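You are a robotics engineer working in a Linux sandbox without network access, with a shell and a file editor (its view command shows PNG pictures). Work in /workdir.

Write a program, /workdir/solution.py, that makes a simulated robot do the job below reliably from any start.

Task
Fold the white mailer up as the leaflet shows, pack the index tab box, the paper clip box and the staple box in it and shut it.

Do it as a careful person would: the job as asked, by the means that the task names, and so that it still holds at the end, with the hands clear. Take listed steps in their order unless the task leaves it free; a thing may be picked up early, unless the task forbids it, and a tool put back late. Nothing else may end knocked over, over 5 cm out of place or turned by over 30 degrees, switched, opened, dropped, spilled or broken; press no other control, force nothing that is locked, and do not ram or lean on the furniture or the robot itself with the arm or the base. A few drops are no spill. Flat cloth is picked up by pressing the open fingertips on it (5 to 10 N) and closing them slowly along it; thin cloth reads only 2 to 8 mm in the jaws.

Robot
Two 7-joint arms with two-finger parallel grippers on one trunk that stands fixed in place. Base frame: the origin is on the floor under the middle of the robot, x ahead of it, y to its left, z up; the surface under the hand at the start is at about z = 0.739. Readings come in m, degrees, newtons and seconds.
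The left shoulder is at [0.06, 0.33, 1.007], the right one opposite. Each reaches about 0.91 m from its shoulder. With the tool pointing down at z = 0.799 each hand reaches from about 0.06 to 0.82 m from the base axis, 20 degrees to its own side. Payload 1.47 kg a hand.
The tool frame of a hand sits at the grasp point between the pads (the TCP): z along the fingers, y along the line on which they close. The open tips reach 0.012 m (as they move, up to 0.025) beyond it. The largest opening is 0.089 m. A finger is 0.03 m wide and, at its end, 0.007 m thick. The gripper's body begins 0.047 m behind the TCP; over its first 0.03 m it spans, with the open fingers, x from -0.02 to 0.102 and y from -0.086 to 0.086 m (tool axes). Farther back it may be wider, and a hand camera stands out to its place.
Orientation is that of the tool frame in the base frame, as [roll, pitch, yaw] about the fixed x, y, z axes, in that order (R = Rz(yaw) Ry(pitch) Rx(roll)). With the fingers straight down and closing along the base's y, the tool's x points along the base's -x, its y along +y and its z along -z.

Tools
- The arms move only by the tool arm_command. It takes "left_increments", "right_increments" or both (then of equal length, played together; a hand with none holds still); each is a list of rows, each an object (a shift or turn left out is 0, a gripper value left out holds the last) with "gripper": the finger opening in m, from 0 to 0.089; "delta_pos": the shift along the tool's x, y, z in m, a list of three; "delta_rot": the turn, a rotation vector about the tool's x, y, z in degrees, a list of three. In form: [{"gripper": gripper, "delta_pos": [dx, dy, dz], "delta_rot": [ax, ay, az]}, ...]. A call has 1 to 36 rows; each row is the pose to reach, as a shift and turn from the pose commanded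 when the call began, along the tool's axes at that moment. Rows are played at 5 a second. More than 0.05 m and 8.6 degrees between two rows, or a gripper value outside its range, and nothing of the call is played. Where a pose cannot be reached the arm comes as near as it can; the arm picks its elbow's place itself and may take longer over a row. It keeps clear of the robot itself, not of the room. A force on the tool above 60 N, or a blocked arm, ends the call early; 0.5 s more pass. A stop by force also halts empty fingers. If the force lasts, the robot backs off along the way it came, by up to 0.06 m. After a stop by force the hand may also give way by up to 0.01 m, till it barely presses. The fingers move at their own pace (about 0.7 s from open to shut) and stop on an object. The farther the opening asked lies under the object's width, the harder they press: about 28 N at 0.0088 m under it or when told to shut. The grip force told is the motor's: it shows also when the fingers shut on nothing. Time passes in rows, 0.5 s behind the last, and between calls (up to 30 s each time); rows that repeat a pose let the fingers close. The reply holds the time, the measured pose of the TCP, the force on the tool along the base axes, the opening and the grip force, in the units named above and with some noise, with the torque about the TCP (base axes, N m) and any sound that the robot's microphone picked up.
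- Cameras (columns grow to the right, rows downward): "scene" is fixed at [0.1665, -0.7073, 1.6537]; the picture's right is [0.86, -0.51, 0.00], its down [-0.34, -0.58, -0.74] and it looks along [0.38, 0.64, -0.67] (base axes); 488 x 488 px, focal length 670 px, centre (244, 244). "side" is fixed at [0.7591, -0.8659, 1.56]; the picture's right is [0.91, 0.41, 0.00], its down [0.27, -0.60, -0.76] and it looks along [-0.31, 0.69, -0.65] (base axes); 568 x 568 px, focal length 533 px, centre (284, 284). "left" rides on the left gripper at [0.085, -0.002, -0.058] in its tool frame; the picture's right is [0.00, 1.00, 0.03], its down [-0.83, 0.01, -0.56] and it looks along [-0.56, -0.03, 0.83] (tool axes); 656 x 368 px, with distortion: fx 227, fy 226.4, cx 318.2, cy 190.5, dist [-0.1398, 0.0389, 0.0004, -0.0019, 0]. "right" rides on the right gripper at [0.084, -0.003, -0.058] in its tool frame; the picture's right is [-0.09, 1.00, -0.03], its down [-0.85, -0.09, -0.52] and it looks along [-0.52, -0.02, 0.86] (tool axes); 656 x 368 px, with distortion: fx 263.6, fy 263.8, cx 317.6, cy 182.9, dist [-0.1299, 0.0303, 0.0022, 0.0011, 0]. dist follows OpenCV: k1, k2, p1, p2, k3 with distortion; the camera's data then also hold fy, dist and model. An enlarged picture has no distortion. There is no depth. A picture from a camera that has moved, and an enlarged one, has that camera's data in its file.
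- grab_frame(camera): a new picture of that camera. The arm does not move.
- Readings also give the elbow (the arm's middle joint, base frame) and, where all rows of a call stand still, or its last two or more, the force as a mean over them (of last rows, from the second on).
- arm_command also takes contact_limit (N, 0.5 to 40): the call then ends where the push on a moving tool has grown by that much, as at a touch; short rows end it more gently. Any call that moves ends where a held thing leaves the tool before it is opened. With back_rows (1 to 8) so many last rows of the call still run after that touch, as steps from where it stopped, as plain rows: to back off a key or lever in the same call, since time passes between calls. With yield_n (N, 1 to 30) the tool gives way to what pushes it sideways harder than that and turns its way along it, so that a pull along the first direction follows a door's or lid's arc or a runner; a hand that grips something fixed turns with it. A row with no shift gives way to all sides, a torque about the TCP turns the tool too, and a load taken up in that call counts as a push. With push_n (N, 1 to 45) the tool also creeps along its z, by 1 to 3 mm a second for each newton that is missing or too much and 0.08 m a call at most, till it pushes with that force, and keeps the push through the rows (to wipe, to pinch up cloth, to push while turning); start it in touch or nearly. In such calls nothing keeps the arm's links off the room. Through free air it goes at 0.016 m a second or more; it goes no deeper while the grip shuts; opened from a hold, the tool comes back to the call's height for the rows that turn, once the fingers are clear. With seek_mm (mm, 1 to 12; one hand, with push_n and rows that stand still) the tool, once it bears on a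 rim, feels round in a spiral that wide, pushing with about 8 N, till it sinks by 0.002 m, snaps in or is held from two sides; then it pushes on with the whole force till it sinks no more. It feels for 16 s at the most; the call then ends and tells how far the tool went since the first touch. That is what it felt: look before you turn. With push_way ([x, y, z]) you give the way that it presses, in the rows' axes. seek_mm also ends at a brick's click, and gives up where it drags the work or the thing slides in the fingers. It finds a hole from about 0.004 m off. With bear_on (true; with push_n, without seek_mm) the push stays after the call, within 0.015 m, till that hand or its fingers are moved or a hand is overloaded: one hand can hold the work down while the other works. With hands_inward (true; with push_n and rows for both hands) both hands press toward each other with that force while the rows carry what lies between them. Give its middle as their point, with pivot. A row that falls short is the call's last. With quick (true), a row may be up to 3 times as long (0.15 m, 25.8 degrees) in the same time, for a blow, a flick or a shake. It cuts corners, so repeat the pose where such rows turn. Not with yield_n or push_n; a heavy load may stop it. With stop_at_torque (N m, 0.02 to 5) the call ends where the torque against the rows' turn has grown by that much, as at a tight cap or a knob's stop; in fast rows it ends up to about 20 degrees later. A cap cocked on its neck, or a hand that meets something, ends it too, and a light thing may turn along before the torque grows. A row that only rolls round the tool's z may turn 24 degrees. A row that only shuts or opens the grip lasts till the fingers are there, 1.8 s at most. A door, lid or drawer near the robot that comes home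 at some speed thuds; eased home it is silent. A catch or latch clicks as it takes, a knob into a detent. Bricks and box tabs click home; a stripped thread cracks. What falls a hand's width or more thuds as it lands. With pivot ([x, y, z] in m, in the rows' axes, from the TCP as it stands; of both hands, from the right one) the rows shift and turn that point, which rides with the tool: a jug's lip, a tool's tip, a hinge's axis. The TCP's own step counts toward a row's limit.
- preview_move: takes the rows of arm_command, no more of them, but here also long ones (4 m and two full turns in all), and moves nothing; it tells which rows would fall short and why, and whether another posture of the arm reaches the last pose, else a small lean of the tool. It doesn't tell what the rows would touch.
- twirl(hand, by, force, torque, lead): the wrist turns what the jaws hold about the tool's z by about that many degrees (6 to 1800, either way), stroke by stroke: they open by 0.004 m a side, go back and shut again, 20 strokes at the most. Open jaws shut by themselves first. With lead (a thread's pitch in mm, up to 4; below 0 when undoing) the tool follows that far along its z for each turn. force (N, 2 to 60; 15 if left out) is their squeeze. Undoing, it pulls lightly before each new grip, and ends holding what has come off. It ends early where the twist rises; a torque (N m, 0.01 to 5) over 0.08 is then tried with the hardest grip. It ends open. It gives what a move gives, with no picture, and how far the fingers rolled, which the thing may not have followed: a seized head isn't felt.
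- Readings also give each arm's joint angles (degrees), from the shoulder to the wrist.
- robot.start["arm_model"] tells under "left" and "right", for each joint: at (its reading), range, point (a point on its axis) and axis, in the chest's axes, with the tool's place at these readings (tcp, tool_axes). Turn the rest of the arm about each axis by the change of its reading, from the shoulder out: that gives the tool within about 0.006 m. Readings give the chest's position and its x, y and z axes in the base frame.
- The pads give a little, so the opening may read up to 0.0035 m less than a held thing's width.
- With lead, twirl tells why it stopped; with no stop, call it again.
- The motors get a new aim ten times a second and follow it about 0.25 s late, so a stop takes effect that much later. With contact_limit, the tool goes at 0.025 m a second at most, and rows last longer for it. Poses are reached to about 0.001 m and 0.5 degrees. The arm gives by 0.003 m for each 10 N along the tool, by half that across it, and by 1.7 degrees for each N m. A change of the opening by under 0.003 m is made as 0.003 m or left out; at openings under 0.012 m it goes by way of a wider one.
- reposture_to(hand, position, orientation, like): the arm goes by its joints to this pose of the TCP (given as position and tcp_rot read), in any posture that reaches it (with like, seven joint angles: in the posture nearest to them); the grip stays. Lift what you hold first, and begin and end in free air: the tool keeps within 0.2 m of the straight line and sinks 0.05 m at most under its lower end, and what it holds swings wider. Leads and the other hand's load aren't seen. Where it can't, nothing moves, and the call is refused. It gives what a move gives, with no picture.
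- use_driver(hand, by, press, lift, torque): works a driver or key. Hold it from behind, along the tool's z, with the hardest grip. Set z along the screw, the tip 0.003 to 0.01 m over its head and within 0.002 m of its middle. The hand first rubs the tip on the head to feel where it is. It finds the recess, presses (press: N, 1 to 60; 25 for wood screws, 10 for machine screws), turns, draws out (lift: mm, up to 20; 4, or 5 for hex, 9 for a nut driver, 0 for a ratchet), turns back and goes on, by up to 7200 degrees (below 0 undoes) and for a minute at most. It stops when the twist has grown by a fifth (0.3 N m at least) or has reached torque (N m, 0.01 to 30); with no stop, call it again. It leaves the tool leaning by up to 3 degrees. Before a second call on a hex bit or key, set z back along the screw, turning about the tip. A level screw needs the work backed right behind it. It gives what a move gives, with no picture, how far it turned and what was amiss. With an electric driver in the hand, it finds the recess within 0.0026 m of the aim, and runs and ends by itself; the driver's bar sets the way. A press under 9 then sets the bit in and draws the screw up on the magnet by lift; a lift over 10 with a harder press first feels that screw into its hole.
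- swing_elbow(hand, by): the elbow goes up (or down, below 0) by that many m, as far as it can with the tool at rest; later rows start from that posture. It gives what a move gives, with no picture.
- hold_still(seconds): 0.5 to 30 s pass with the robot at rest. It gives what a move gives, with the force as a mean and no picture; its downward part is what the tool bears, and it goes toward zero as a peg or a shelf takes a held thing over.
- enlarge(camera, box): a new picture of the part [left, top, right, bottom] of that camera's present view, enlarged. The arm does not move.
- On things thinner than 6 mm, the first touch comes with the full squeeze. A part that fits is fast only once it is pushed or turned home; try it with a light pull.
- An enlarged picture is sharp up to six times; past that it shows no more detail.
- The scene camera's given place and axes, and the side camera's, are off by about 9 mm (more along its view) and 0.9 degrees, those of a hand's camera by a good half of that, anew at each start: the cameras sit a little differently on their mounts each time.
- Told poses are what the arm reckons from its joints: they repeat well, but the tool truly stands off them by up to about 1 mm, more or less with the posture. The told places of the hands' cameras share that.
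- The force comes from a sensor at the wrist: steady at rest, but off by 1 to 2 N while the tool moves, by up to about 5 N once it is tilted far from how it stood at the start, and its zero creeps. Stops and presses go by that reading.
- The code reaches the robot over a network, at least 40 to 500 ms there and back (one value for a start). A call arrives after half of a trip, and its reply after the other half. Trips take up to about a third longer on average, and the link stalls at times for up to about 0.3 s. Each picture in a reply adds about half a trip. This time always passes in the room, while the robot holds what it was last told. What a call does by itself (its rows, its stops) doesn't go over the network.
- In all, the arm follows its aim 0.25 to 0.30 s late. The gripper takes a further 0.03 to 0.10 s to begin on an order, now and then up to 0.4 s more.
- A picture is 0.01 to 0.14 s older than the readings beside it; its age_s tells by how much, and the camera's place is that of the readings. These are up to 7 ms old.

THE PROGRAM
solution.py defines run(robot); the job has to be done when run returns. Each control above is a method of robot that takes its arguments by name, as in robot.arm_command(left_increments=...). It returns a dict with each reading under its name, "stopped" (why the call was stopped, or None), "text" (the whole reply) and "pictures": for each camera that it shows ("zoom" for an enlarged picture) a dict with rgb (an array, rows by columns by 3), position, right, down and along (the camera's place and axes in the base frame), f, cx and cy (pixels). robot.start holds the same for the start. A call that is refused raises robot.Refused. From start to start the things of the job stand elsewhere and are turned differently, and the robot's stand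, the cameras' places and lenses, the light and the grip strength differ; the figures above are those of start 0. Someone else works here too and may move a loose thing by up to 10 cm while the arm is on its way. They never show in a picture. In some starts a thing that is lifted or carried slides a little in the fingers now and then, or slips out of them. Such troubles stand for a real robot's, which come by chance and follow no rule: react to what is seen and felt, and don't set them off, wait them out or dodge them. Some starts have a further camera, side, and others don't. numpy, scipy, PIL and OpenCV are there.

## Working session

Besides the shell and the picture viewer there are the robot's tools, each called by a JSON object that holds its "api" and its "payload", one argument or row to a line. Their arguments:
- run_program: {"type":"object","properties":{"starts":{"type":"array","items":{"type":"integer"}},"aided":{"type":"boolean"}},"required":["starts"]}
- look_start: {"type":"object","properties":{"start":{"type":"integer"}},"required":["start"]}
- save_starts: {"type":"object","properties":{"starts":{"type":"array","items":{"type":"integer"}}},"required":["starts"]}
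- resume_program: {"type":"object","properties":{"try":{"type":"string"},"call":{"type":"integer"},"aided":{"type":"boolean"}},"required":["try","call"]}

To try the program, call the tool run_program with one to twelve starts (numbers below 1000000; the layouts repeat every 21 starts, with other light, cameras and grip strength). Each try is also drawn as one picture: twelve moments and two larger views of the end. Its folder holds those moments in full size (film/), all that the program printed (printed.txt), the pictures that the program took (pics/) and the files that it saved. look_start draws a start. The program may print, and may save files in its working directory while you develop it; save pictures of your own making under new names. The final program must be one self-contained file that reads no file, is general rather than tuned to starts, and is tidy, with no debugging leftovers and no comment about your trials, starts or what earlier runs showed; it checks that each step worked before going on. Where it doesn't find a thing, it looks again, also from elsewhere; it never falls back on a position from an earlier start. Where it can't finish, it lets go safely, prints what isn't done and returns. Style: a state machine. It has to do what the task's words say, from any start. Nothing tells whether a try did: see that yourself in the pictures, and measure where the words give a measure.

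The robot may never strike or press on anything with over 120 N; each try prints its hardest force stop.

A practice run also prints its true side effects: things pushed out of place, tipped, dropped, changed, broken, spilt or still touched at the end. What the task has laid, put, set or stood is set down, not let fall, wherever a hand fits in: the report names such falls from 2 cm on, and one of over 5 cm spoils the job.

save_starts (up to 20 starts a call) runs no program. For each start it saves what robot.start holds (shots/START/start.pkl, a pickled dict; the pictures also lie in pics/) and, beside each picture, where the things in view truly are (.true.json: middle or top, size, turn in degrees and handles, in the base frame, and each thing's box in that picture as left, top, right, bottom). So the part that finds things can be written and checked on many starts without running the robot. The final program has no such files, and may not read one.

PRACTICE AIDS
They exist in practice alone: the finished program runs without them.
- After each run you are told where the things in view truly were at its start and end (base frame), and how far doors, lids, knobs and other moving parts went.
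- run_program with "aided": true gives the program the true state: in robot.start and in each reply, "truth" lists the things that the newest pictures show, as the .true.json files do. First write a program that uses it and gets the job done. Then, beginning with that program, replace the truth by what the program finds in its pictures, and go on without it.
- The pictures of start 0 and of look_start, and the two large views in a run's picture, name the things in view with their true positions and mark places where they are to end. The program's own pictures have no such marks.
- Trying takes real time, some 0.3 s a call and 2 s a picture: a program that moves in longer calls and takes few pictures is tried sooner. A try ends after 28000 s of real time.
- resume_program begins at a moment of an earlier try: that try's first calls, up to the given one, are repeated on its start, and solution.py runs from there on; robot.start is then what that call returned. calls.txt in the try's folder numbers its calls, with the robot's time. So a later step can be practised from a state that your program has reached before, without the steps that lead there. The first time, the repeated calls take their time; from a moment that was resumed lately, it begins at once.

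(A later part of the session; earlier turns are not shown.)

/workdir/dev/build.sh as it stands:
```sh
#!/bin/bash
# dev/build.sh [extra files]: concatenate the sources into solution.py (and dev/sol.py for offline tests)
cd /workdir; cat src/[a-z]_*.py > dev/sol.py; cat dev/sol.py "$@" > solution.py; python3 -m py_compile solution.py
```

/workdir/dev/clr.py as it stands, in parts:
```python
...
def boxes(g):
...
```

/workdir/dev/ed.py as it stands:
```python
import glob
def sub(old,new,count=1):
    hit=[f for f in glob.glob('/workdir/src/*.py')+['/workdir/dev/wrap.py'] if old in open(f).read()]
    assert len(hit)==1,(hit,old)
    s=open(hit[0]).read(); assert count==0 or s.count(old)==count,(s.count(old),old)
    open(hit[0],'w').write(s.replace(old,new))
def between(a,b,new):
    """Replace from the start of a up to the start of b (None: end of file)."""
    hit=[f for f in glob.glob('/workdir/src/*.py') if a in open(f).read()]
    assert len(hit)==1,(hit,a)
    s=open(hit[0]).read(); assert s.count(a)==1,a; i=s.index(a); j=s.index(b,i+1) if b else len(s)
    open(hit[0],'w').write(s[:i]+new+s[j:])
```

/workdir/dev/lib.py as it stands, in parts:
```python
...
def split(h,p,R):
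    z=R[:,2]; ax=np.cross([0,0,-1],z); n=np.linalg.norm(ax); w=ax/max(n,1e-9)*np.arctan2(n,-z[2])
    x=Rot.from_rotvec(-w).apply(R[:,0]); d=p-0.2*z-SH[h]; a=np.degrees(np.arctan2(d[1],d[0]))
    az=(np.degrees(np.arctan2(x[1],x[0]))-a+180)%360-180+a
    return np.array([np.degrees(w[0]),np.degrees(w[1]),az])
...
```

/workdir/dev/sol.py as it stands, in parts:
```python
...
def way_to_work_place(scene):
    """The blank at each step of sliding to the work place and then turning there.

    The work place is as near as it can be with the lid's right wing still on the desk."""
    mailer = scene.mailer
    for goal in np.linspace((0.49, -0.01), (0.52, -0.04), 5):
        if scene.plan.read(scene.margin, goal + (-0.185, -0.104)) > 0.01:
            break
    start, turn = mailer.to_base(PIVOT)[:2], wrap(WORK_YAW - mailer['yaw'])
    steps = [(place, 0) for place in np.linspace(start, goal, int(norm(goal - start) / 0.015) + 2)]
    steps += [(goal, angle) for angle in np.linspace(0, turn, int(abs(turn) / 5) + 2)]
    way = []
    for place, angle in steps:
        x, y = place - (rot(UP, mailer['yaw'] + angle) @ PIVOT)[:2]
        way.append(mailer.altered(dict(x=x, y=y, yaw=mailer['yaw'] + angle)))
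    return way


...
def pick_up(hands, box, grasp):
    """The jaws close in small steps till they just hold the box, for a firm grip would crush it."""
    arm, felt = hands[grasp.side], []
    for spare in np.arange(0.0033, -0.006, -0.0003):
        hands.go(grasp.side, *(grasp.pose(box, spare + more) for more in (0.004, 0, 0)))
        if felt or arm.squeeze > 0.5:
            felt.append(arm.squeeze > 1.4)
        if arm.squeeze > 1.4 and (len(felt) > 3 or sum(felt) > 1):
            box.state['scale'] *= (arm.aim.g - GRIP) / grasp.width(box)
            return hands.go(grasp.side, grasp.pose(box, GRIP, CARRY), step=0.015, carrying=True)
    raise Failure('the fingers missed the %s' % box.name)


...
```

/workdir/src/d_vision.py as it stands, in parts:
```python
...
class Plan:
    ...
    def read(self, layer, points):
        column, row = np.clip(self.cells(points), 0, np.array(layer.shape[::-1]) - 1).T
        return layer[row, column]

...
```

```bash
cd /workdir; cat dev/gr.py; for r in 096 103 108 109; do python3 dev/gr.py $r; done | cut -c1-200 | tail -60
```

```text
import re,sys,glob
for r in sys.argv[1:]:
  for d in sorted(glob.glob('/workdir/runs/%s*'%r)):
    cur=[];name=''
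    for l in open(d+'/log.txt'):
        m=re.match(r'\s+box\d+ (\w+).*size (\S+ \S+)',l)
        if m and not cur: name=m.group(1)+' '+m.group(2).split()[1]
        m=re.match(r'#\d+ t=\d+ (pick_up|park|pack|lower_into_tray|set_down) .* o(\S+)',l)
        if m:
            t=m.group(2)+('!' if 'left the' in l else '')+('CRACK' if 'crack' in l else '')
            if m.group(1)=='pick_up': cur.append(t)
            elif cur: cur.append('>'+t)
        elif cur and (l.startswith(('!!','==')) or 'box' in l[:6]):
            if len(cur)>3:
                i=next((k for k,c in enumerate(cur) if '/' in c),len(cur)); print(d[-8:],name,' '.join(cur[max(i-1,2):][:11]))
            cur=[]
start210 paper -0.5 50.0 49.6/1 49.6 49.6/1 49.6/2 49.6/2 >49.6/2 >49.6/3 >49.6/2 >59.6 >59.6
start210 index -0.1 50.0 50.0/1 50.0 50.0/1 50.0/2 50.0/2 >50.0/3 >50.0/3 >50.0/2 >50.0/2 >50.0/2
start210 paper -0.8 49.6 49.6/1 49.6/2 49.6/2 49.6/2 >49.6/2 >49.6/2 >49.6/2 >49.6/2 >49.6/2 >49.6/2
start210 stapl -1.4 36.7 36.3/1 36.3 36.3/2 36.3/2 36.3/2 >36.3/2 >36.3/2 >36.3/2 >36.3/2 >36.3/2
start211 index -0.6 52.4 52.4/2 52.4/1 52.4/2 52.4/2 >52.4/2 >52.4/3 >52.4/2 >62.3 >62.3
start211 paper 0.7 44.1 44.1/1 44.1/2 44.1/3 44.1/3 >44.1/3 >44.1/2 >44.1/3 >53.6 >53.6
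start211 index -1.2 52.8 52.4/1 52.4/2 52.4/3 52.4/3 >52.4/3 >52.4/2 >52.4/3 >52.4/2 >52.4/3 >52.4/3
start211 paper -0.1 44.5 44.1/1 44.1/2 44.1/3 44.1/3 >44.1/3 >44.1/2 >44.1/2 >44.1/2 >44.1/2 >44.1/2
start211 stapl -1.0 39.1 39.1/2 39.1/1 38.8/2 38.8/2 >38.8/2 >38.8/2 >38.8/2 >38.8/2 >38.8/2 >38.8/3
start213 index -0.1 48.7 48.7/1 48.3/2 48.3/3 48.3/2 >48.3/2 >48.3/2 >48.3/2 >58.4 >58.4
start213 stapl -0.6 37.6 37.2/2 37.6 37.2/2 37.2/2 >37.2/1 >37.2/2 >37.2/2 >46.8 >46.8
start213 index -0.5 48.7 48.7/2 48.7/1 48.7/2 48.7/2 >48.7/2 >48.7/1 >48.7/1 >48.7/2 >48.7/2 >48.7/2
start213 paper -2.0 46.8 46.8/2 46.8/2 46.8/2 >46.8/2 >46.8/2 >46.8/2 >46.8/3 >46.8/2 >46.8/3 >56.5
start213 stapl -1.0 37.6 37.2/2 37.2/2 37.2/2 >37.2/2 >37.2/2 >37.2/2 >37.2/2 >37.2/2 >37.2/2 >48.1
start214 index -0.4 48.7 48.3/1 48.3 48.3/2 48.3/2 48.3/2 >48.3/2 >48.3/3 >48.3/3 >58.0 >58.4
start214 stapl -0.0 35.7 35.3/2 35.3/1 35.3/1 35.3/3 35.3/3 >35.3/2 >35.3/3 >35.3/2 >44.7 >44.7
start214 index -0.8 48.3 48.3/2 48.3/2 48.3/3 >48.3/3 >48.3/3 >48.3/3 >48.3/2 >48.3/3 >48.3/2 >58.0
start214 paper -2.2 47.3 46.4/1 46.4 46.4/2 46.4/2 46.4/27 >45.1!
start214 paper -2.2 46.8 46.8/2 46.4/2 46.4/3 >46.4/2 >46.4/3 >46.4/3 >46.4/2 >46.4/2 >46.4/3 >56.5
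start214 stapl -0.6 35.7 35.3/2 35.3/2 35.3/2 >35.3/2 >35.3/2 >35.3/2 >35.3/3 >35.3/2 >35.3/2 >44.7
start216 paper -1.4 47.4 47.4/2 47.4/2 47.4/2 >47.4/3 >47.4/3 >47.4/3 >57.0 >57.0
start216 stapl -0.4 40.3 40.3/2 40.0/2 40.0/2 >40.0/2 >40.0/2 >40.0/2 >49.9 >49.9
start216 index -0.5 50.9 50.6/1 50.6/2 50.6/2 50.6/2 >50.6/2 >50.6/1 >50.6/1 >50.6/2 >50.6/2 >50.6/2
start216 paper -1.9 47.4 47.4/2 47.4/1 47.4/27 47.4/27 >47.4/27 >47.4/27 >47.4/27 >47.4/27 >47.4/27 >47.4/27
start216 stapl -0.6 40.3 40.3/1 40.3/1 40.3/2 40.0/2 40.0/2 >39.0!
start216 stapl -0.6 40.6 40.3/2 40.3 40.3/2 40.3/1 >40.3/2 >40.3/2 >40.3/1 >40.3/1 >40.3/2 >40.3/1
start217 index -0.3 51.2 51.2/2 51.2/2 51.2/2 >51.2/2 >51.2/2 >51.2/2 >60.8 >60.8
start217 paper -1.0 48.9 48.9/1 48.9 48.4/2 48.4/2 48.4/2 >48.4/2 >48.4/2 >48.4/2 >58.5 >58.5
start217 index -0.8 51.2 51.2/2 51.2/2 51.2/2 >51.2/2 >51.2/2 >51.2/2 >51.2/2 >51.2/2 >51.2/2 >61.9
start217 paper -2.1 48.9 48.4/1 48.4/2 48.4/2 48.4/2 >48.4/1 >48.4/1 >48.4/2 >48.4/1 >48.4/2 >48.4/2
start217 stapl -0.8 35.9 35.9/2 35.9/2 35.9/2 >35.9/2 >35.9/3 >35.9/2 >35.9/2 >35.9/2 >35.9/2 >45.5
start218 index -1.3 54.0 53.6/2 53.6/2 53.6/3 >53.6/2 >53.6/2 >53.6/2 >63.6 >63.6
start218 index -1.2 53.6 53.6/2 53.6/1 53.6/2 53.6/2 >53.6/3 >53.6/2 >53.6/2 >53.6/2 >53.6/3 >53.6/2
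start218 paper 0.6 49.2 49.2/2 49.2/2 49.2/3 >49.2/2 >49.2/2 >49.2/2 >49.2/2 >49.2/3 >49.2/3 >58.7
start218 stapl -0.6 35.5 35.5/1 35.5/2 35.5/2 35.5/1 >35.5/2 >35.5/2 >35.5/2 >35.5/2 >35.5/1 >35.5/1
start219 paper -0.6 48.9 48.9/3 48.9/2 48.9/2 >48.9/2 >48.9/2 >48.9/3 >58.9 >58.9
start219 index -0.0 48.1 47.5/2 47.5/2 47.5/2 >47.5/3 >47.5/3 >47.5/3 >47.5/2 >47.5/2 >47.5/3 >57.5
start219 paper -0.9 49.1 48.9/2 48.9/3 48.9/3 >48.9/2 >48.9/3 >48.9/3 >48.9/3 >48.9/2 >48.9/2 >59.7
start219 stapl 0.5 39.2 39.2/1 39.2/2 39.2/3 39.2/2 >39.2/3 >39.2/3 >39.2/2 >39.2/2 >39.2/2 >38.9/3
start220 index -0.2 48.0 47.6/2 47.6/2 47.6/2 >47.6/2 >47.6/3 >47.6/2 >58.4 >58.4
start220 paper -0.6 50.4 50.0/1 50.0 50.0/3 50.0/3 50.0/3 >50.0/2 >50.0/2 >50.0/2 >59.6 >59.6
start220 stapl 0.1 36.4 36.4/2 36.4/2 36.4/2 >36.4/2 >36.4/2 >36.4/3 >46.0 >46.0
start220 index -0.8 46.7 46.7/1 46.4/2 46.4/2 46.4/3 >46.4/3 >46.4/3 >46.4/3 >46.4/3 >46.4/3 >46.4/3
start220 paper -0.6 50.0 49.6/1 49.6/2 49.6/3 49.6/2 >49.6/2 >49.6/3 >49.6/3 >49.6/3 >49.6/3 >49.6/3
start220 stapl -0.3 36.4 36.4/2 36.4/2 36.4/2 >36.4/3 >36.4/2 >36.4/2 >36.4/3 >36.4/2 >36.4/2 >46.0
start221 index -0.6 53.2 52.8/1 53.2 52.8/2 52.8/2 52.8/2 >52.8/2 >52.8/2 >52.8/2 >62.9 >62.9
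start221 paper -2.3 43.5 43.5/1 43.5 43.5/1 43.5/2 43.5/2 >43.5/3 >43.5/2 >43.5/2 >53.6 >53.6
start221 stapl -0.6 40.0 40.0/1 40.0/2 40.0/4 40.0/3 >40.0/3 >40.0/3 >40.0/3 >49.6 >49.6
start221 index -1.2 52.8 52.8/2 52.8/2 52.8/2 >52.8/2 >52.8/2 >52.8/2 >52.8/2 >52.8/2 >52.8/2 >62.9
start221 paper -1.3 44.0 43.5/1 43.5/2 43.5/3 43.5/3 >43.5/3 >43.5/2 >43.5/2 >43.5/2 >43.5/3 >43.5/2
start221 stapl -0.9 40.0 40.0/1 40.0/2 40.0/3 40.0/3 >40.0/2 >40.0/3 >40.0/2 >40.0/3 >40.0/2 >40.0/2
start222 index -0.8 54.0 54.0/1 54.5/1 54.0/1 54.0/2 53.5/2 >53.3
start222 index -0.9 54.0 54.0/1 53.5/2 53.5/2 53.5/2 >53.5/2 >53.5/2 >53.5/2 >63.6 >63.6
start222 paper -0.3 48.0 48.0/2 48.0/2 48.0/3 >48.0/2 >48.0/2 >48.0/2 >58.1 >57.6
start222 index -1.3 55.7 55.7/1 54.7 54.7 54.0 54.0 54.0 54.0/1 53.5/2 53.5/1 >53.5/2
start222 paper -0.5 48.5 48.0/1 48.0 48.0/2 48.0/2 48.0/2 >48.0/2 >48.0/2 >48.0/2 >48.0/2 >48.0/2
start222 stapl -0.6 40.1 39.6/1 40.1/1 39.6/1 39.6/2 39.6/2 >38.9
start222 stapl -0.6 40.3 40.1/1 40.1 39.6/2 39.6/3 39.6/2 >39.6/2 >39.6/1 >39.6/2 >39.6/2 >39.6/2
start224 index -1.7 49.6 49.2/1 49.2/2 49.2/1 49.2/2 49.2/2 >49.2/2 >49.2/2 >49.2/2 >59.3 >59.3
start224 paper 0.7 48.5 48.5/2 48.5/2 48.5/2 >48.5/2 >48.5/2 >48.5/2 >58.3 >58.3
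```

```bash
cd /workdir && python3 dev/gr.py 06 07 08 09 10 2>/dev/null | grep -E "/(1[0-9]|2[0-9]|3[0-9]|[5-9])( |$|!|C)|CRACK" | cut -c1-170; grep -l crack runs/*/log.txt; echo; python3 dev/gr.py 09 10 2>/dev/null | awk '{n[$2]++} />[0-9.]+!?$/{ if (NF<14) {split($NF,a,">"); split($(NF-1),b,"/"); gsub(">","",b[1]); if (a[2]+0<b[1]+0.2 && $(NF-1) ~ /\//) print}} END{for(k in n) print k,n[k]}' | cut -c1-150
```

```text
runs/062_start12/log.txt
runs/079_start4/log.txt
runs/081_start12/log.txt

start214 paper -2.2 47.3 46.4/1 46.4 46.4/2 46.4/2 46.4/27 >45.1!
start216 stapl -0.6 40.3 40.3/1 40.3/1 40.3/2 40.0/2 40.0/2 >39.0!
start222 index -0.8 54.0 54.0/1 54.5/1 54.0/1 54.0/2 53.5/2 >53.3
start222 stapl -0.6 40.1 39.6/1 40.1/1 39.6/1 39.6/2 39.6/2 >38.9
index 78
paper 76
stapl 78
```

```bash
cd /workdir && for r in 079 080 081 082 083 084 085 086 087 088 089 09 10; do python3 dev/gr.py $r 2>/dev/null | grep -E "/(1[0-9]|2[0-9]|3[0-9]|[5-9])( |$|!|C)|CRACK" | sed "s/^/$r /" | cut -c1-170; done; for f in runs/062_start12 runs/079_start4 runs/081_start12; do grep -B2 crack $f/log.txt | cut -c1-200; done; grep -h -E "pick_up" runs/06[0-9]*/log.txt runs/07[0-8]*/log.txt 2>/dev/null | grep -oE "o[0-9.]+/[0-9]+.*" | cut -c1-60 | head -30
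```

```text
079 9_start0 index -0.3 50.0/2 49.6/4 49.6/5 >49.6/5 >49.6/5 >49.6/5 >59.2 >59.7
079 9_start0 paper -0.9 49.6/2 49.6/3 >49.6/18 >49.6/18 >49.6/18 >58.8 >58.8
079 9_start0 index -0.5 50.0/1 49.6/5 49.6/5 >49.6/4 >49.6/5 >49.6/5 >49.6/4 >49.6/5 >60.4 >60.4
079 9_start0 paper -1.1 49.6/18 49.6/18 49.6/19 >49.6/19 >49.6/18 >49.6/19 >49.6/18 >49.6/19 >58.8 >58.8
079 _start12 paper -0.7 48.0/18 48.0/18 >48.0/18 >48.0/18 >48.0/18 >57.3 >57.3
079 9_start2 index -0.1 46.5/2 46.5/2 >45.9/7 >45.9/7 >45.9/6 >55.5 >55.5
079 9_start2 stapl -1.4 39.7/4 39.7/4 >39.7/7 >39.7/8 >39.7/8 >48.7 >48.7
079 9_start5 index 0.2 48.3/1 48.3/4 48.3/3 >48.3/7 >48.3/8 >48.3/8 >58.1 >58.1
079 9_start5 stapl -0.4 36.7/2 36.7/5 36.7/5 >36.7/8 >36.7/8 >36.7/8 >46.4 >46.4
079 9_start7 index -0.5 51.2/2 51.2/2 >51.2/7 >51.2/7 >51.2/7 >60.8 >60.8
079 9_start7 paper -1.1 48.4/2 48.4/2 >48.4/18 >48.4/18 >48.4/18 >57.7 >57.7
084 start107 stapl -1.6 39.6 39.6/2 39.6/2 39.6/2 >39.2/7 >39.2/7 >39.2/7 >48.9 >48.9
084 start109 stapl -0.4 35.3 35.3/2 35.3/2 35.3/2 >34.8/5 >34.8/4 >34.8/5 >44.4 >44.4
084 start117 index -0.7 54.4 54.0/1 54.0 54.0/2 54.0/2 54.0/2 >53.6/5 >53.6/5 >53.6/5 >63.5 >63.2
084 start117 paper -1.1 48.1 48.1/1 48.1/19 48.1/18 >48.1/18 >48.1/18 >48.1/18 >57.6 >57.6
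084 start121 paper -1.0 46.4 46.4/2 46.4/3 46.4/3 >46.4/16 >46.4/16 >46.4/16 >56.0 >56.0
085 start107 stapl -1.5 40.0 39.6/1 39.6/2 39.6/3 39.6/2 >39.2/7 >39.2/7 >39.2/7 >48.9 >48.9
085 start109 stapl -0.3 35.5 35.3/1 35.3/2 35.3/2 >34.8/5 >34.8/5 >34.8/5 >44.4 >44.4
085 start117 paper -1.0 48.1 48.1/2 48.1/2 48.1/3 >48.1/19 >48.1/18 >48.1/18 >57.6 >57.6
086 start107 index -0.4 46.3 46.3/1 46.1/2 46.1/2 >46.1/5 >46.1/5 >46.1/5 >55.6 >55.6
086 start107 stapl -1.6 40.0 39.6/1 39.6/2 39.6/2 >39.2/7 >39.2/7 >39.2/7 >47.6 >47.6
086 start107 index -0.2 46.8 46.3/1 46.3/2 46.3/2 >46.1/5 >46.1/4 >46.1/4 >55.6 >55.6
086 start110 index 0.2 49.2 48.4/1 48.4 48.4 48.4 48.4/2 47.6/26 48.4/2!
086 start136 index -0.6 48.0 47.5/1 47.5 47.5/2 47.5/3 47.5/2 >47.3/8 >47.3/7 >47.3/7 >56.8 >56.8
086 start136 paper -0.8 49.9 49.5/2 49.5 49.5/2 49.5/2 49.5/3 >49.5/18 >49.5/18 >49.5/18 >59.2 >59.2
086 start136 stapl -0.4 36.3 36.3/2 36.3/1 36.3/3 36.3/3 >36.3/5 >36.3/5 >36.3/5 >46.0 >46.0
086 start137 index -0.5 53.9 53.6/1 53.6 53.6/2 53.6/2 53.1/2 >53.1/4 >53.1/4 >53.1/5 >62.9 >62.9
086 start137 paper -1.0 44.4 43.5/1 43.5/1 43.5/2 43.5/2 43.5/2 >43.5/17 >43.5/16 >43.5/17 >52.8 >52.8
086 start142 paper -1.0 46.5 46.8/1 46.8 46.5/2 46.5/2 46.5/3 >46.5/18 >46.5/18 >46.5/18 >56.1 >56.1
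086 start142 stapl -0.6 36.0 36.0/1 36.0/2 36.0/3 >36.0/8 >36.0/8 >36.0/7 >45.6 >45.6
09 _start63 paper -0.9 49.6 49.6/1 49.6/3 49.6/19 49.6/18 >49.6/18 >49.6/18 >49.6/18 >59.2 >59.2
09 _start64 paper -0.2 44.0 44.0/1 44.0/2 43.6/28 43.6/27 >43.6/27 >43.6/27 >43.6/27 >43.6/27 >43.6/27 >43.6/27
09 _start67 paper -1.9 46.9 46.5/1 46.5/1 46.5/2 46.5/18 46.5/18 >46.5/17 >46.5/18 >46.5/18 >46.5/18 >46.5/18
09 _start72 paper -0.7 48.8 48.8/1 48.8 48.8/3 48.8/27 48.8/27 >48.8/27 >48.8/27 >48.8/27 >48.8/27 >48.8/26
09 _start75 paper -1.1 48.2 47.9/1 47.9 47.9/2 47.9/3 47.9/2 >47.9/2 >47.9/2 >47.9/17 >57.2 >57.2
09 _start80 paper -1.0 45.2 45.2/1 45.2/3 45.2/16 45.2/16 >45.2/16 >45.2/16 >45.2/16 >45.2/16 >45.2/16 >45.2/16
09 _start82 paper -0.2 46.4 46.0/1 46.0 46.0/2 46.0/2 46.0/2 >46.0/2 >46.0/2 >45.6/17 >56.0 >55.6
10 start165 paper -2.8 50.0 50.0/1 50.0/2 50.0/2 50.0/2 >50.0/2 >50.0/2 >50.0/2 >50.0/2 >50.0/2 >49.6/24
10 _start76 paper -1.0 48.1 48.1/1 48.1/2 48.1/23 48.1/24 >48.1/24 >48.1/24 >48.1/24 >58.0 >58.0
10 _start82 paper -0.7 46.0 46.0/1 45.6 45.6/1 45.6/2 45.6/3 >45.6/2 >45.6/2 >45.6/26 >55.6 >55.6
10 _start76 paper -1.0 48.4 48.1/1 48.1/1 48.1/2 48.1/2 48.1/2 >48.1/2 >48.1/2 >48.1/23 >58.0 >58.0
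10 start149 paper -0.3 46.7 46.4/1 46.4/2 46.4/3 46.4/2 >46.4/3 >46.4/3 >46.4/2 >46.4/2 >46.4/2 >46.4/20
10 start152 paper -1.0 46.8 46.8/1 46.8/24 46.8/18 46.8/18 >46.8/19 >46.8/18 >46.8/19 >46.8/18 >46.8/18 >46.8/18
10 _start76 paper -1.0 48.4 48.1/1 48.1 48.1/2 48.1/2 48.1/1 >48.1/2 >48.1/2 >48.1/24 >58.0 >58.0
10 _start76 paper -1.4 48.4 48.1/1 48.1/1 48.1/2 48.1/18 48.1/18 >48.1/18 >48.1/17 >48.1/18 >48.1/18 >48.1/17
10 _start78 paper -1.6 45.8 45.8/2 45.8/1 45.8/3 45.8/2 >45.8/3 >45.8/3 >45.8/27 >56.0 >56.0
10 _start82 paper -0.7 46.0 46.0/1 45.6 45.6/1 45.6/2 45.6/2 >45.6/2 >45.6/2 >45.6/25 >55.6 >55.6
10 start214 paper -2.2 47.3 46.4/1 46.4 46.4/2 46.4/2 46.4/27 >45.1!
10 start216 paper -1.9 47.4 47.4/2 47.4/1 47.4/27 47.4/27 >47.4/27 >47.4/27 >47.4/27 >47.4/27 >47.4/27 >47.4/27
#21 t=40 pick_up R(321.3 348.8 40.9) F(0 0 1) o75.2  |
#22 t=42 pick_up R(320.9 347.4 13.0) F(-0 0 -0) o75.2  |
#23 t=44 pick_up R(320.4 350.8 7.3) F(0 -0 0) o45.6 heard: crack stopped in row 2 (right hand): the held thing left the tool | ind(880 -278 743 y-166 t0)
#25 t=49 pick_up R(171.8 -176.6 8.0) F(-0 0 -0) o49.0  |
#26 t=51 pick_up R(171.9 -176.6 8.1) F(-0 -0 0) o48.3  |
#27 t=53 pick_up R(171.8 -176.7 8.0) F(-0 0 -0) o47.1 heard: crack stopped in row 3 (right hand): the held thing left the tool |
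#22 t=42 exp R(320.5 348.5 34.5) F(-0 0 0) o74.9  |
#23 t=43 exp R(320.4 350.1 17.0) F(0 0 0) o74.9  |
#24 t=46 exp R(320.2 352.1 13.1) F(0 0 -0) o53.1 heard: crack stopped in row 3 (right hand): the held thing left the tool |
o52.8/4  |
o52.8/5  |
o52.8/4  | ind(614 -350 786 y116 t0)
o44.0/18  |
o44.0/19  |
o44.0/19  | pap(731 -202 787 y-155 t0)
o53.6/1  |
o52.8/3  |
o52.8/3  | ind(878 -278 778 y-166 t0)
o49.2/1  |
o48.8/4  |
o48.8/4  | pap(814 -193 785 y1 t0)
o47.6/2  |
o47.6/4  |
o47.6/4  | ind(784 -352 784 y-36 t0)
o48.8/1  |
o48.8/2  |
o48.8/2  | pap(691 -440 785 y-19 t0)
o39.1/1  |
o38.9/4  |
o38.9/4  | sta(687 258 784 y69 t0)
```

```bash
cd /workdir
cat > /tmp/e1.py <<'EOF'
from ed import *
sub('''    The work place is as near as it can be with the lid's right wing still on the desk."""
    mailer = scene.mailer
    for goal in np.linspace((0.49, -0.01), (0.52, -0.04), 5):
        if scene.plan.read(scene.margin, goal + (-0.185, -0.104)) > 0.01:
            break
''','''    The finger that will pry the lid up must not have to cross the desk's rim."""
    mailer = scene.mailer
    for goal in np.array([(x, -0.01) for x in (0.49, 0.48, 0.5, 0.47, 0.51)]):
        on_desk = scene.plan.read(scene.margin, goal + [(-0.189, -0.104), (-0.149, -0.104)]) > 0
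        if on_desk[0] == on_desk[1]:
            break
''')
sub('''    """The jaws close in small steps till they just hold the box, for a firm grip would crush it."""
    arm, felt = hands[grasp.side], []
''','''    """The jaws close in small steps till they just hold the box. The index tab box bears the least."""
    arm, felt, firmer = hands[grasp.side], [], 0 if box.name == 'index tab box' else 2
''')
sub('''        if arm.squeeze > 1.4 and (len(felt) > 3 or sum(felt) > 1):''','''        if arm.squeeze > 4 or arm.squeeze > 1.4 and (len(felt) > 3 + firmer or sum(felt) > 1 + firmer):''')
EOF
dev/py /tmp/e1.py; sed -n 1,268p src/d_vision.py
```

```text
# ---------------------------------------------------------------- seeing

class View:
    """A picture from a hand's camera, with the poses of both hands at that moment."""

    def __init__(self, picture, errors, hands):
        self.picture, self.errors, self.hands = picture, errors, hands
        rgb = picture['rgb'].astype(np.float32) + 6
        red, green, blue = cv2.split(np.log(cv2.GaussianBlur(rgb, (0, 0), 1.2)))
        self.colour = np.dstack([red - green, blue - green, green])
        self.desk, self.tints = None, {}
        level = cv2.GaussianBlur(rgb.mean(axis=2), (0, 0), 12) + 15
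        self.tone = np.dstack([cv2.GaussianBlur(rgb[..., ::2], (0, 0), 0.6) / level[..., None],
                               1.5 * (red - green)])

    def camera(self):
        R = np.column_stack([self.picture[axis] for axis in ('right', 'down', 'along')])
        return self.picture['position'] + R @ self.errors[:3] + self.errors[6:], R @ from_rotvec(self.errors[3:6])

    def project(self, points):
        eye, R = self.camera()
        local = (points - eye) @ R
        x, y = np.moveaxis(local[..., :2] / np.maximum(local[..., 2:], 1e-3), -1, 0)
        k1, k2, p1, p2, k3 = self.picture.get('dist', np.zeros(5))
        r2 = np.minimum(x * x + y * y, 6)
        k = 1 + r2 * (k1 + r2 * (k2 + r2 * k3))
        x, y = x * k + 2 * p1 * x * y + p2 * (r2 + 2 * x * x), y * k + 2 * p2 * x * y + p1 * (r2 + 2 * y * y)
        return np.stack([self.picture['cx'] + self.picture['f'] * x,
                         self.picture['cy'] + self.picture.get('fy', self.picture['f']) * y], axis=-1) - 0.5

    def shows(self, points):
        """Which points lie in the picture and behind no hand."""
        pixels, eye = self.project(points), self.camera()[0]
        shown = ((pixels > 3) & (pixels < np.array(self.tone.shape[1::-1]) - 4)).all(axis=-1)
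        for p, R, g in self.hands:
            start, ray = (eye - p) @ R, (points[shown] - eye) @ R + 1e-12
            clear = np.ones(len(ray), bool)
            for low, high in hand_blocks(g):
                a, b = (low - start) / ray, (high - start) / ray
                clear &= np.maximum(np.minimum(a, b).max(axis=1), 0) > np.minimum(np.maximum(a, b).min(axis=1), 1)
            shown[shown] = clear
        return shown

    @staticmethod
    def sample(image, pixels):
        return cv2.remap(image, pixels.astype(np.float32), None, cv2.INTER_LINEAR, borderMode=cv2.BORDER_REPLICATE)

    def slope(self, pixels, across):
        return self.sample(self.tone, pixels + 0.9 * across) - self.sample(self.tone, pixels - 0.9 * across)

    def against_desk(self, mailer):
        """The picture's colour less that of the desk round the mailer."""
        if self.desk is None:
            x, y = np.mgrid[0.3:0.85:0.015, -0.36:0.45:0.015].reshape(2, -1)
            points = np.c_[x, y, np.full_like(x, mailer['z'])]
            points = points[self.shows(points) & ~mailer.hides(points, self.camera()[0])]
            colours = self.sample(self.colour, self.project(points)[None]) if len(points) > 30 else self.colour
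            self.desk = np.median(colours, axis=(0, 1))
        return self.colour - self.desk

    def tint(self, name, mailer):
        """How much each pixel has of a small box's colour."""
        if name not in self.tints:
            self.tints[name] = self.against_desk(mailer)[..., :2] @ np.float32(BOX_HUES[name])
        return self.tints[name]


class Tracing:
    """A thing's visible edges, laid over a view."""

    def __init__(self, thing, view, behind=None, **options):
        eye = view.camera()[0]
        seen, ways, near, far = thing.sight(eye, **options)
        seen[seen] = view.shows(near[seen])
        if behind:
            seen[seen] = ~behind.hides(near[seen], eye)
        apart = norm(view.project(near[seen] + ways[seen] * SPACING) - view.project(near[seen]))
        seen[seen] = np.diff(np.cumsum(apart) // 4, prepend=0) > 0
        self.view, self.seen, self.count = view, seen, seen.sum()
        self.points = near[seen]
        self.pixels = view.project(self.points)
        self.across = unit((view.project(self.points + ways[seen] * 1e-4) - self.pixels)[:, ::-1] * (1, -1))
        width = np.sum((view.project(far[seen]) - self.pixels) * self.across, axis=1)
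        self.across[width < 0] *= -1
        self.width = abs(width)[:, None]

    def strength(self, pixels):
        """How strongly each edge point shows at its row of pixels. A cut face is a dark band."""
        across = self.across[:, None]
        near = self.view.slope(pixels, across)
        far = self.view.slope(pixels + across * self.width[..., None], across)
        band = np.maximum(-near[..., 1], 0) + np.maximum(far[..., 1], 0)
        return np.where(self.width > 1, band, norm(near))

    def profile(self, reach):
        offsets = np.arange(-reach, reach + 0.01, 0.25)
        return offsets, self.strength(self.pixels[:, None] + offsets[:, None] * self.across[:, None])


class Silhouette(Tracing):
    """A small box's outline: its colour has to end there."""

    def __init__(self, box, view, behind):
        super().__init__(box, view, behind)
        self.tint = view.tint(box.name, behind)

    def strength(self, pixels):
        across = self.across[:, None]
        inside, outside, *beyond = (self.view.sample(self.tint, pixels + by * across) for by in (-1.2, 1.2, 4, 7, 11))
        edge = 0.4 * norm(self.view.slope(pixels, across)) + np.maximum(inside - outside, 0)
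        return edge * np.clip(1.5 - np.max(beyond, axis=0) / 0.14, 0, 1)


def trace(thing, views, **options):
    kind = Silhouette if isinstance(thing, SmallBox) else Tracing
    return [tracing for tracing in (kind(thing, view, **options) for view in views) if tracing.count]


def belief(strength):
    return strength ** 2 / (strength ** 2 + 0.09 ** 2)


def support(thing, views, reach=1, **options):
    """For each visible edge point, from 0 to 1, how clearly the pictures show it there."""
    return np.concatenate([[]] + [belief(tracing.profile(reach)[1].max(axis=1))
                                  for tracing in trace(thing, views, **options)])


def agreement(thing, views, **options):
    """The share of the visible edges that the pictures confirm; low if few are visible."""
    beliefs = support(thing, views, **options)
    return beliefs.sum() / max(len(beliefs), 20)


def fit(thing, views, doubts, reaches=(6, 3, 1.5), errors=(), **options):
    """Draw a thing's edges onto those in the pictures. doubts: how far off each figure may be."""
    unknowns = [(thing.state, key, doubt) for key, doubt in doubts.items()]
    unknowns += [(each, i, doubt) for each in errors for i, doubt in enumerate([0.005] * 3 + [0.6] * 3 + [0.0012] * 2)]
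    moved = np.zeros(len(unknowns))
    for reach in reaches:
        tracings = trace(thing, views, **options)
        if not tracings:
            return

        def positions():
            points = thing.edges()[0]
            return np.concatenate([np.sum(t.view.project(points[t.seen]) * t.across, axis=1) for t in tracings])

        misses, weights = [], []
        for tracing in tracings:
            offsets, strength = tracing.profile(reach)
            best = np.argmax(strength * (1 - 0.3 * (offsets / max(reach, 4)) ** 2), axis=1)
            misses += list(offsets[best])
            weights += list(belief(strength.max(axis=1)) * (abs(offsets[best]) < reach))
        here, columns = positions(), []
        for holder, key, doubt in unknowns:
            holder[key] += doubt / 1000
            columns.append((positions() - here) * 1000)
            holder[key] -= doubt / 1000
        J, step = np.transpose(columns), np.zeros(len(unknowns))
        for scale in np.linspace(reach, max(reach / 4, 0.5), 8):
            weighted = J.T * (np.array(weights) / (1 + ((misses - J @ step) / scale) ** 2) / (4 * scale) ** 2)
            step = np.linalg.solve(weighted @ J + np.eye(len(step)), weighted @ misses - moved)
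        moved += step
        for (holder, key, doubt), by in zip(unknowns, step):
            holder[key] += doubt * by


def search(thing, views, shift, turn, step, **options):
    """The thing, moved to the likeliest of the places on a grid about it."""
    shifts = np.array([(x, y, 0) for x, y in product(np.arange(-shift, shift + 1e-6, step), repeat=2)])
    radius = np.median(norm(thing.outline() - thing.origin[:2]))
    turns = np.linspace(-turn, turn, 2 * int(np.radians(turn) * radius / step) + 3)
    scores = np.zeros((len(turns), len(shifts)))
    for tracing in trace(thing, views, **options):
        for score, angle in zip(scores, turns):
            points = thing.origin + (tracing.points - thing.origin) @ rot(UP, angle).T
            score += belief(tracing.strength(tracing.view.project(points[:, None] + shifts))).sum(axis=0)
    i, j = np.unravel_index(scores.argmax(), scores.shape)
    return thing.altered(dict(x=thing['x'] + shifts[j, 0], y=thing['y'] + shifts[j, 1], yaw=thing['yaw'] + turns[i]))


class Plan:
    """A level grid over the desk on which pictures are laid out."""

    def __init__(self, z, step):
        self.step = step
        x, y = np.meshgrid(np.arange(0.1, 1.1, step), np.arange(-0.8, 0.8, step))
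        self.points = np.dstack([x, y, np.full_like(x, z)])

    def place(self, cell):
        return self.points[0, 0] + np.r_[cell, 0] * self.step

    def cells(self, points):
        return np.round((points[..., :2] - self.points[0, 0, :2]) / self.step).astype(int)

    def read(self, layer, points):
        column, row = np.clip(self.cells(points), 0, np.array(layer.shape[::-1]) - 1).T
        return layer[row, column]

    def distance_to(self, outlines):
        """For each cell, how far it is from the nearest hull of these sets of points."""
        free = np.ones(self.points.shape[:2], np.uint8)
        for outline in outlines:
            cv2.fillConvexPoly(free, cv2.convexHull(self.cells(outline)), 0)
        return cv2.distanceTransform(free, cv2.DIST_L2, 5) * self.step

    def lay_out(self, view, image):
        return view.sample(image, view.project(self.points)), view.shows(self.points)


def find_blank(views, z):
    """The flat blank, at the place and turn where its outline best parts bright from dark."""
    plan, slopes = Plan(z, 0.006), 0
    for view in views:
        red, shown = plan.lay_out(view, np.log(cv2.blur(view.picture['rgb'][..., 0] + np.float32(20), (3, 3))))
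        slope = np.gradient(cv2.GaussianBlur(red, (0, 0), 1.2))[::-1]
        slopes = slopes + shown * np.array(slope) / (np.hypot(*slope) + 0.04)
    points, ways = (np.concatenate([panel.cut[i] for panel in PANELS.values()]) for i in (0, 1))
    found = []
    for yaw in range(0, 360, 3):
        column, row = np.round(points @ rot(UP, yaw).T / plan.step).astype(int).T[:2] + 50
        score = 0
        for slope, inwards in zip(slopes, rot(UP, yaw + 90) @ ways.T):
            kernel = np.zeros((101, 101), np.float32)
            np.add.at(kernel, (row, column), inwards)
            score = score + cv2.filter2D(slope, -1, kernel, borderType=cv2.BORDER_CONSTANT)
        _, best, _, cell = cv2.minMaxLoc(score)
        found.append((best, *plan.place(cell), yaw))
    return Mailer(*max(found)[1:])


def branch(name):
    """A panel and all that hang on it."""
    return [name] + [leaf for other, panel in PANELS.items() if panel.parent == name for leaf in branch(other)]


def scan_fold(mailer, views, name, span):
    """A panel's fold angle, from the edges of its branch."""
    def score(guess, reach):
        return np.sum(support(guess, views, reach, only=branch(name)) - 0.55) - min(abs(guess[name] - mailer[name]), 70) / 10

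    least = -60 if 'ear' in name[0] else -30
    guesses = [mailer.altered({name: angle}) for angle in mailer[name] + np.arange(-span, span + 1, 2) if least < angle < 130]
    scores = np.array([score(guess, 2) for guess in guesses])
    peaks = [guesses[i] for i in np.argsort(-scores) if scores[i] == scores[max(i - 4, 0):i + 5].max()][:3]
    for guess in peaks:
        fit(guess, views, {part: 4 for part in branch(name) if part not in mailer.locked}, (6, 2), only=branch(name))
    return max(peaks, key=lambda guess: score(guess, 1))[name]


def scan_lid(mailer, views, span):
    """The mailer with its closing lid as it is seen: as expected, shut, or ajar with the flap tucked in or loose."""
    def above_tray(guess):
        return sum(np.sum(belief(t.profile(1.5)[1].max(axis=1))[t.points[:, 2] > mailer['z'] + 0.073] - 0.63)
                   for t in trace(guess, views, only=branch('lid')))

    tucked = [(lid, np.interp(lid, (64, 81, 91), (106, 97, 88))) for lid in range(90, 56, -2)]
    loose = product(range(10, 76, 2), (0, *range(34, 78, 6)))
    guesses = []
    for kind in [(mailer['lid'], mailer['tuck'])], [(91, 88)], tucked, loose:
        near = [mailer.altered(dict(lid=lid, tuck=tuck)) for lid, tuck in kind if abs(lid - mailer['lid']) < span]
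        if near:
            guesses.append(max(near, key=above_tray))
            fit(guesses[-1], views, dict(x=0.002, y=0.002, yaw=1, lid=3, tuck=3))
    return max(guesses, key=lambda guess: np.sum(support(guess, views) - 0.6))
```

```bash
cd /workdir && dev/build.sh && python3 - <<'EOF'
import re,ast
s=open('solution.py').read()
t=ast.parse(s)
names=set()
for n in ast.walk(t):
    if isinstance(n,(ast.FunctionDef,ast.ClassDef)): names.add(n.name)
    if isinstance(n,(ast.Import,ast.ImportFrom)): names|={(a.asname or a.name) for a in n.names}
for n in t.body:
    if isinstance(n,ast.Assign):
        for x in ast.walk(n.targets[0]):
            if isinstance(x,ast.Name): names.add(x.id)
print('unused',[n for n in names if len(re.findall(r'\b%s\b'%n,s))<2])
for f in ast.walk(t):
    if isinstance(f,ast.FunctionDef):
        st={x.id for x in ast.walk(f) if isinstance(x,ast.Name) and isinstance(x.ctx,ast.Store)}|{a.arg for a in f.args.args}
        ld={x.id for x in ast.walk(f) if isinstance(x,ast.Name) and isinstance(x.ctx,ast.Load)}
        u=st-ld-{'_','self'}
        if u: print(f.name,u)
L=[(i+1,len(l)) for i,l in enumerate(s.split('\n')) if len(l)>120]
print(len(L),L)
EOF
awk 'length>120' solution.py
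```

```text
unused ['run']
search {'score'}
round_tray {'side'}
14 [(762, 125), (765, 126), (793, 127), (816, 121), (888, 121), (1002, 124), (1215, 121), (1255, 121), (1312, 123), (1398, 123), (1543, 125), (1709, 122), (1720, 121), (1779, 121)]
        return np.sum(support(guess, views, reach, only=branch(name)) - 0.55) - min(abs(guess[name] - mailer[name]), 70) / 10
    guesses = [mailer.altered({name: angle}) for angle in mailer[name] + np.arange(-span, span + 1, 2) if least < angle < 130]
              if name not in known.locked and (name in unsure or abs(known[name]) > 3 or known.state.get(panel.parent, 0) > 3)]
    return agreement(box, views, behind=mailer) * min(1, max(colours, default=0) / 0.15) * (abs(box['scale'] - 1) < 0.15)
            if min(agreement(mailer, views), *(sureness(box, views, mailer) for box in self.boxes.values())) > self.SURE:
    hands.play({side: [pose._replace(p=pose.p + UP * (doubt + z)) for z in (0.007, 0.002)] for side, pose in poses.items()})
    hands.fly({-1: [scene.mailer.pose(point, hand_axes(180)) for point in ([0.05, -0.05, 0.26], [-0.03, -0.135, 0.12])]})
                 *(mailer.pose(point, R, side=side) for point in ([0.075, 0, 0.05], [0.09, 0, 0.072], [0.13, 0, 0.065])))
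            steps = np.linspace(self.drawn, np.minimum(self.drawn + 0.85 * lack, 99), max(int(abs(lack.sum()) / 5), 1) + 1)
    hands.go(side, wall(0.088, 0.013, 0.032), wall(0.082, 0.016, 0.05), wall(0.082, 0.016, 0.05), wall(0.082, 0.083, 0.05))
        if not any(((local > low) & (local < high)).all(axis=1).any() for low, high in [*hand_blocks(pose.g), CAMERA_BLOCK]):
        hands.go(side, *round_tray(scene, side, box.origin, before_tray), before_tray, grasp.pose(at(-0.12, 0.078), GRIP),
                        step=0.005, carrying=True, contact_limit=8) or hands[side].tip()[2] < mailer['z'] + floor + 0.02:
        return {side: [wing_pose(mailer, side, lid, max(wing, mailer['wing', side]), *more) for lid, wing, *more in keys]
```

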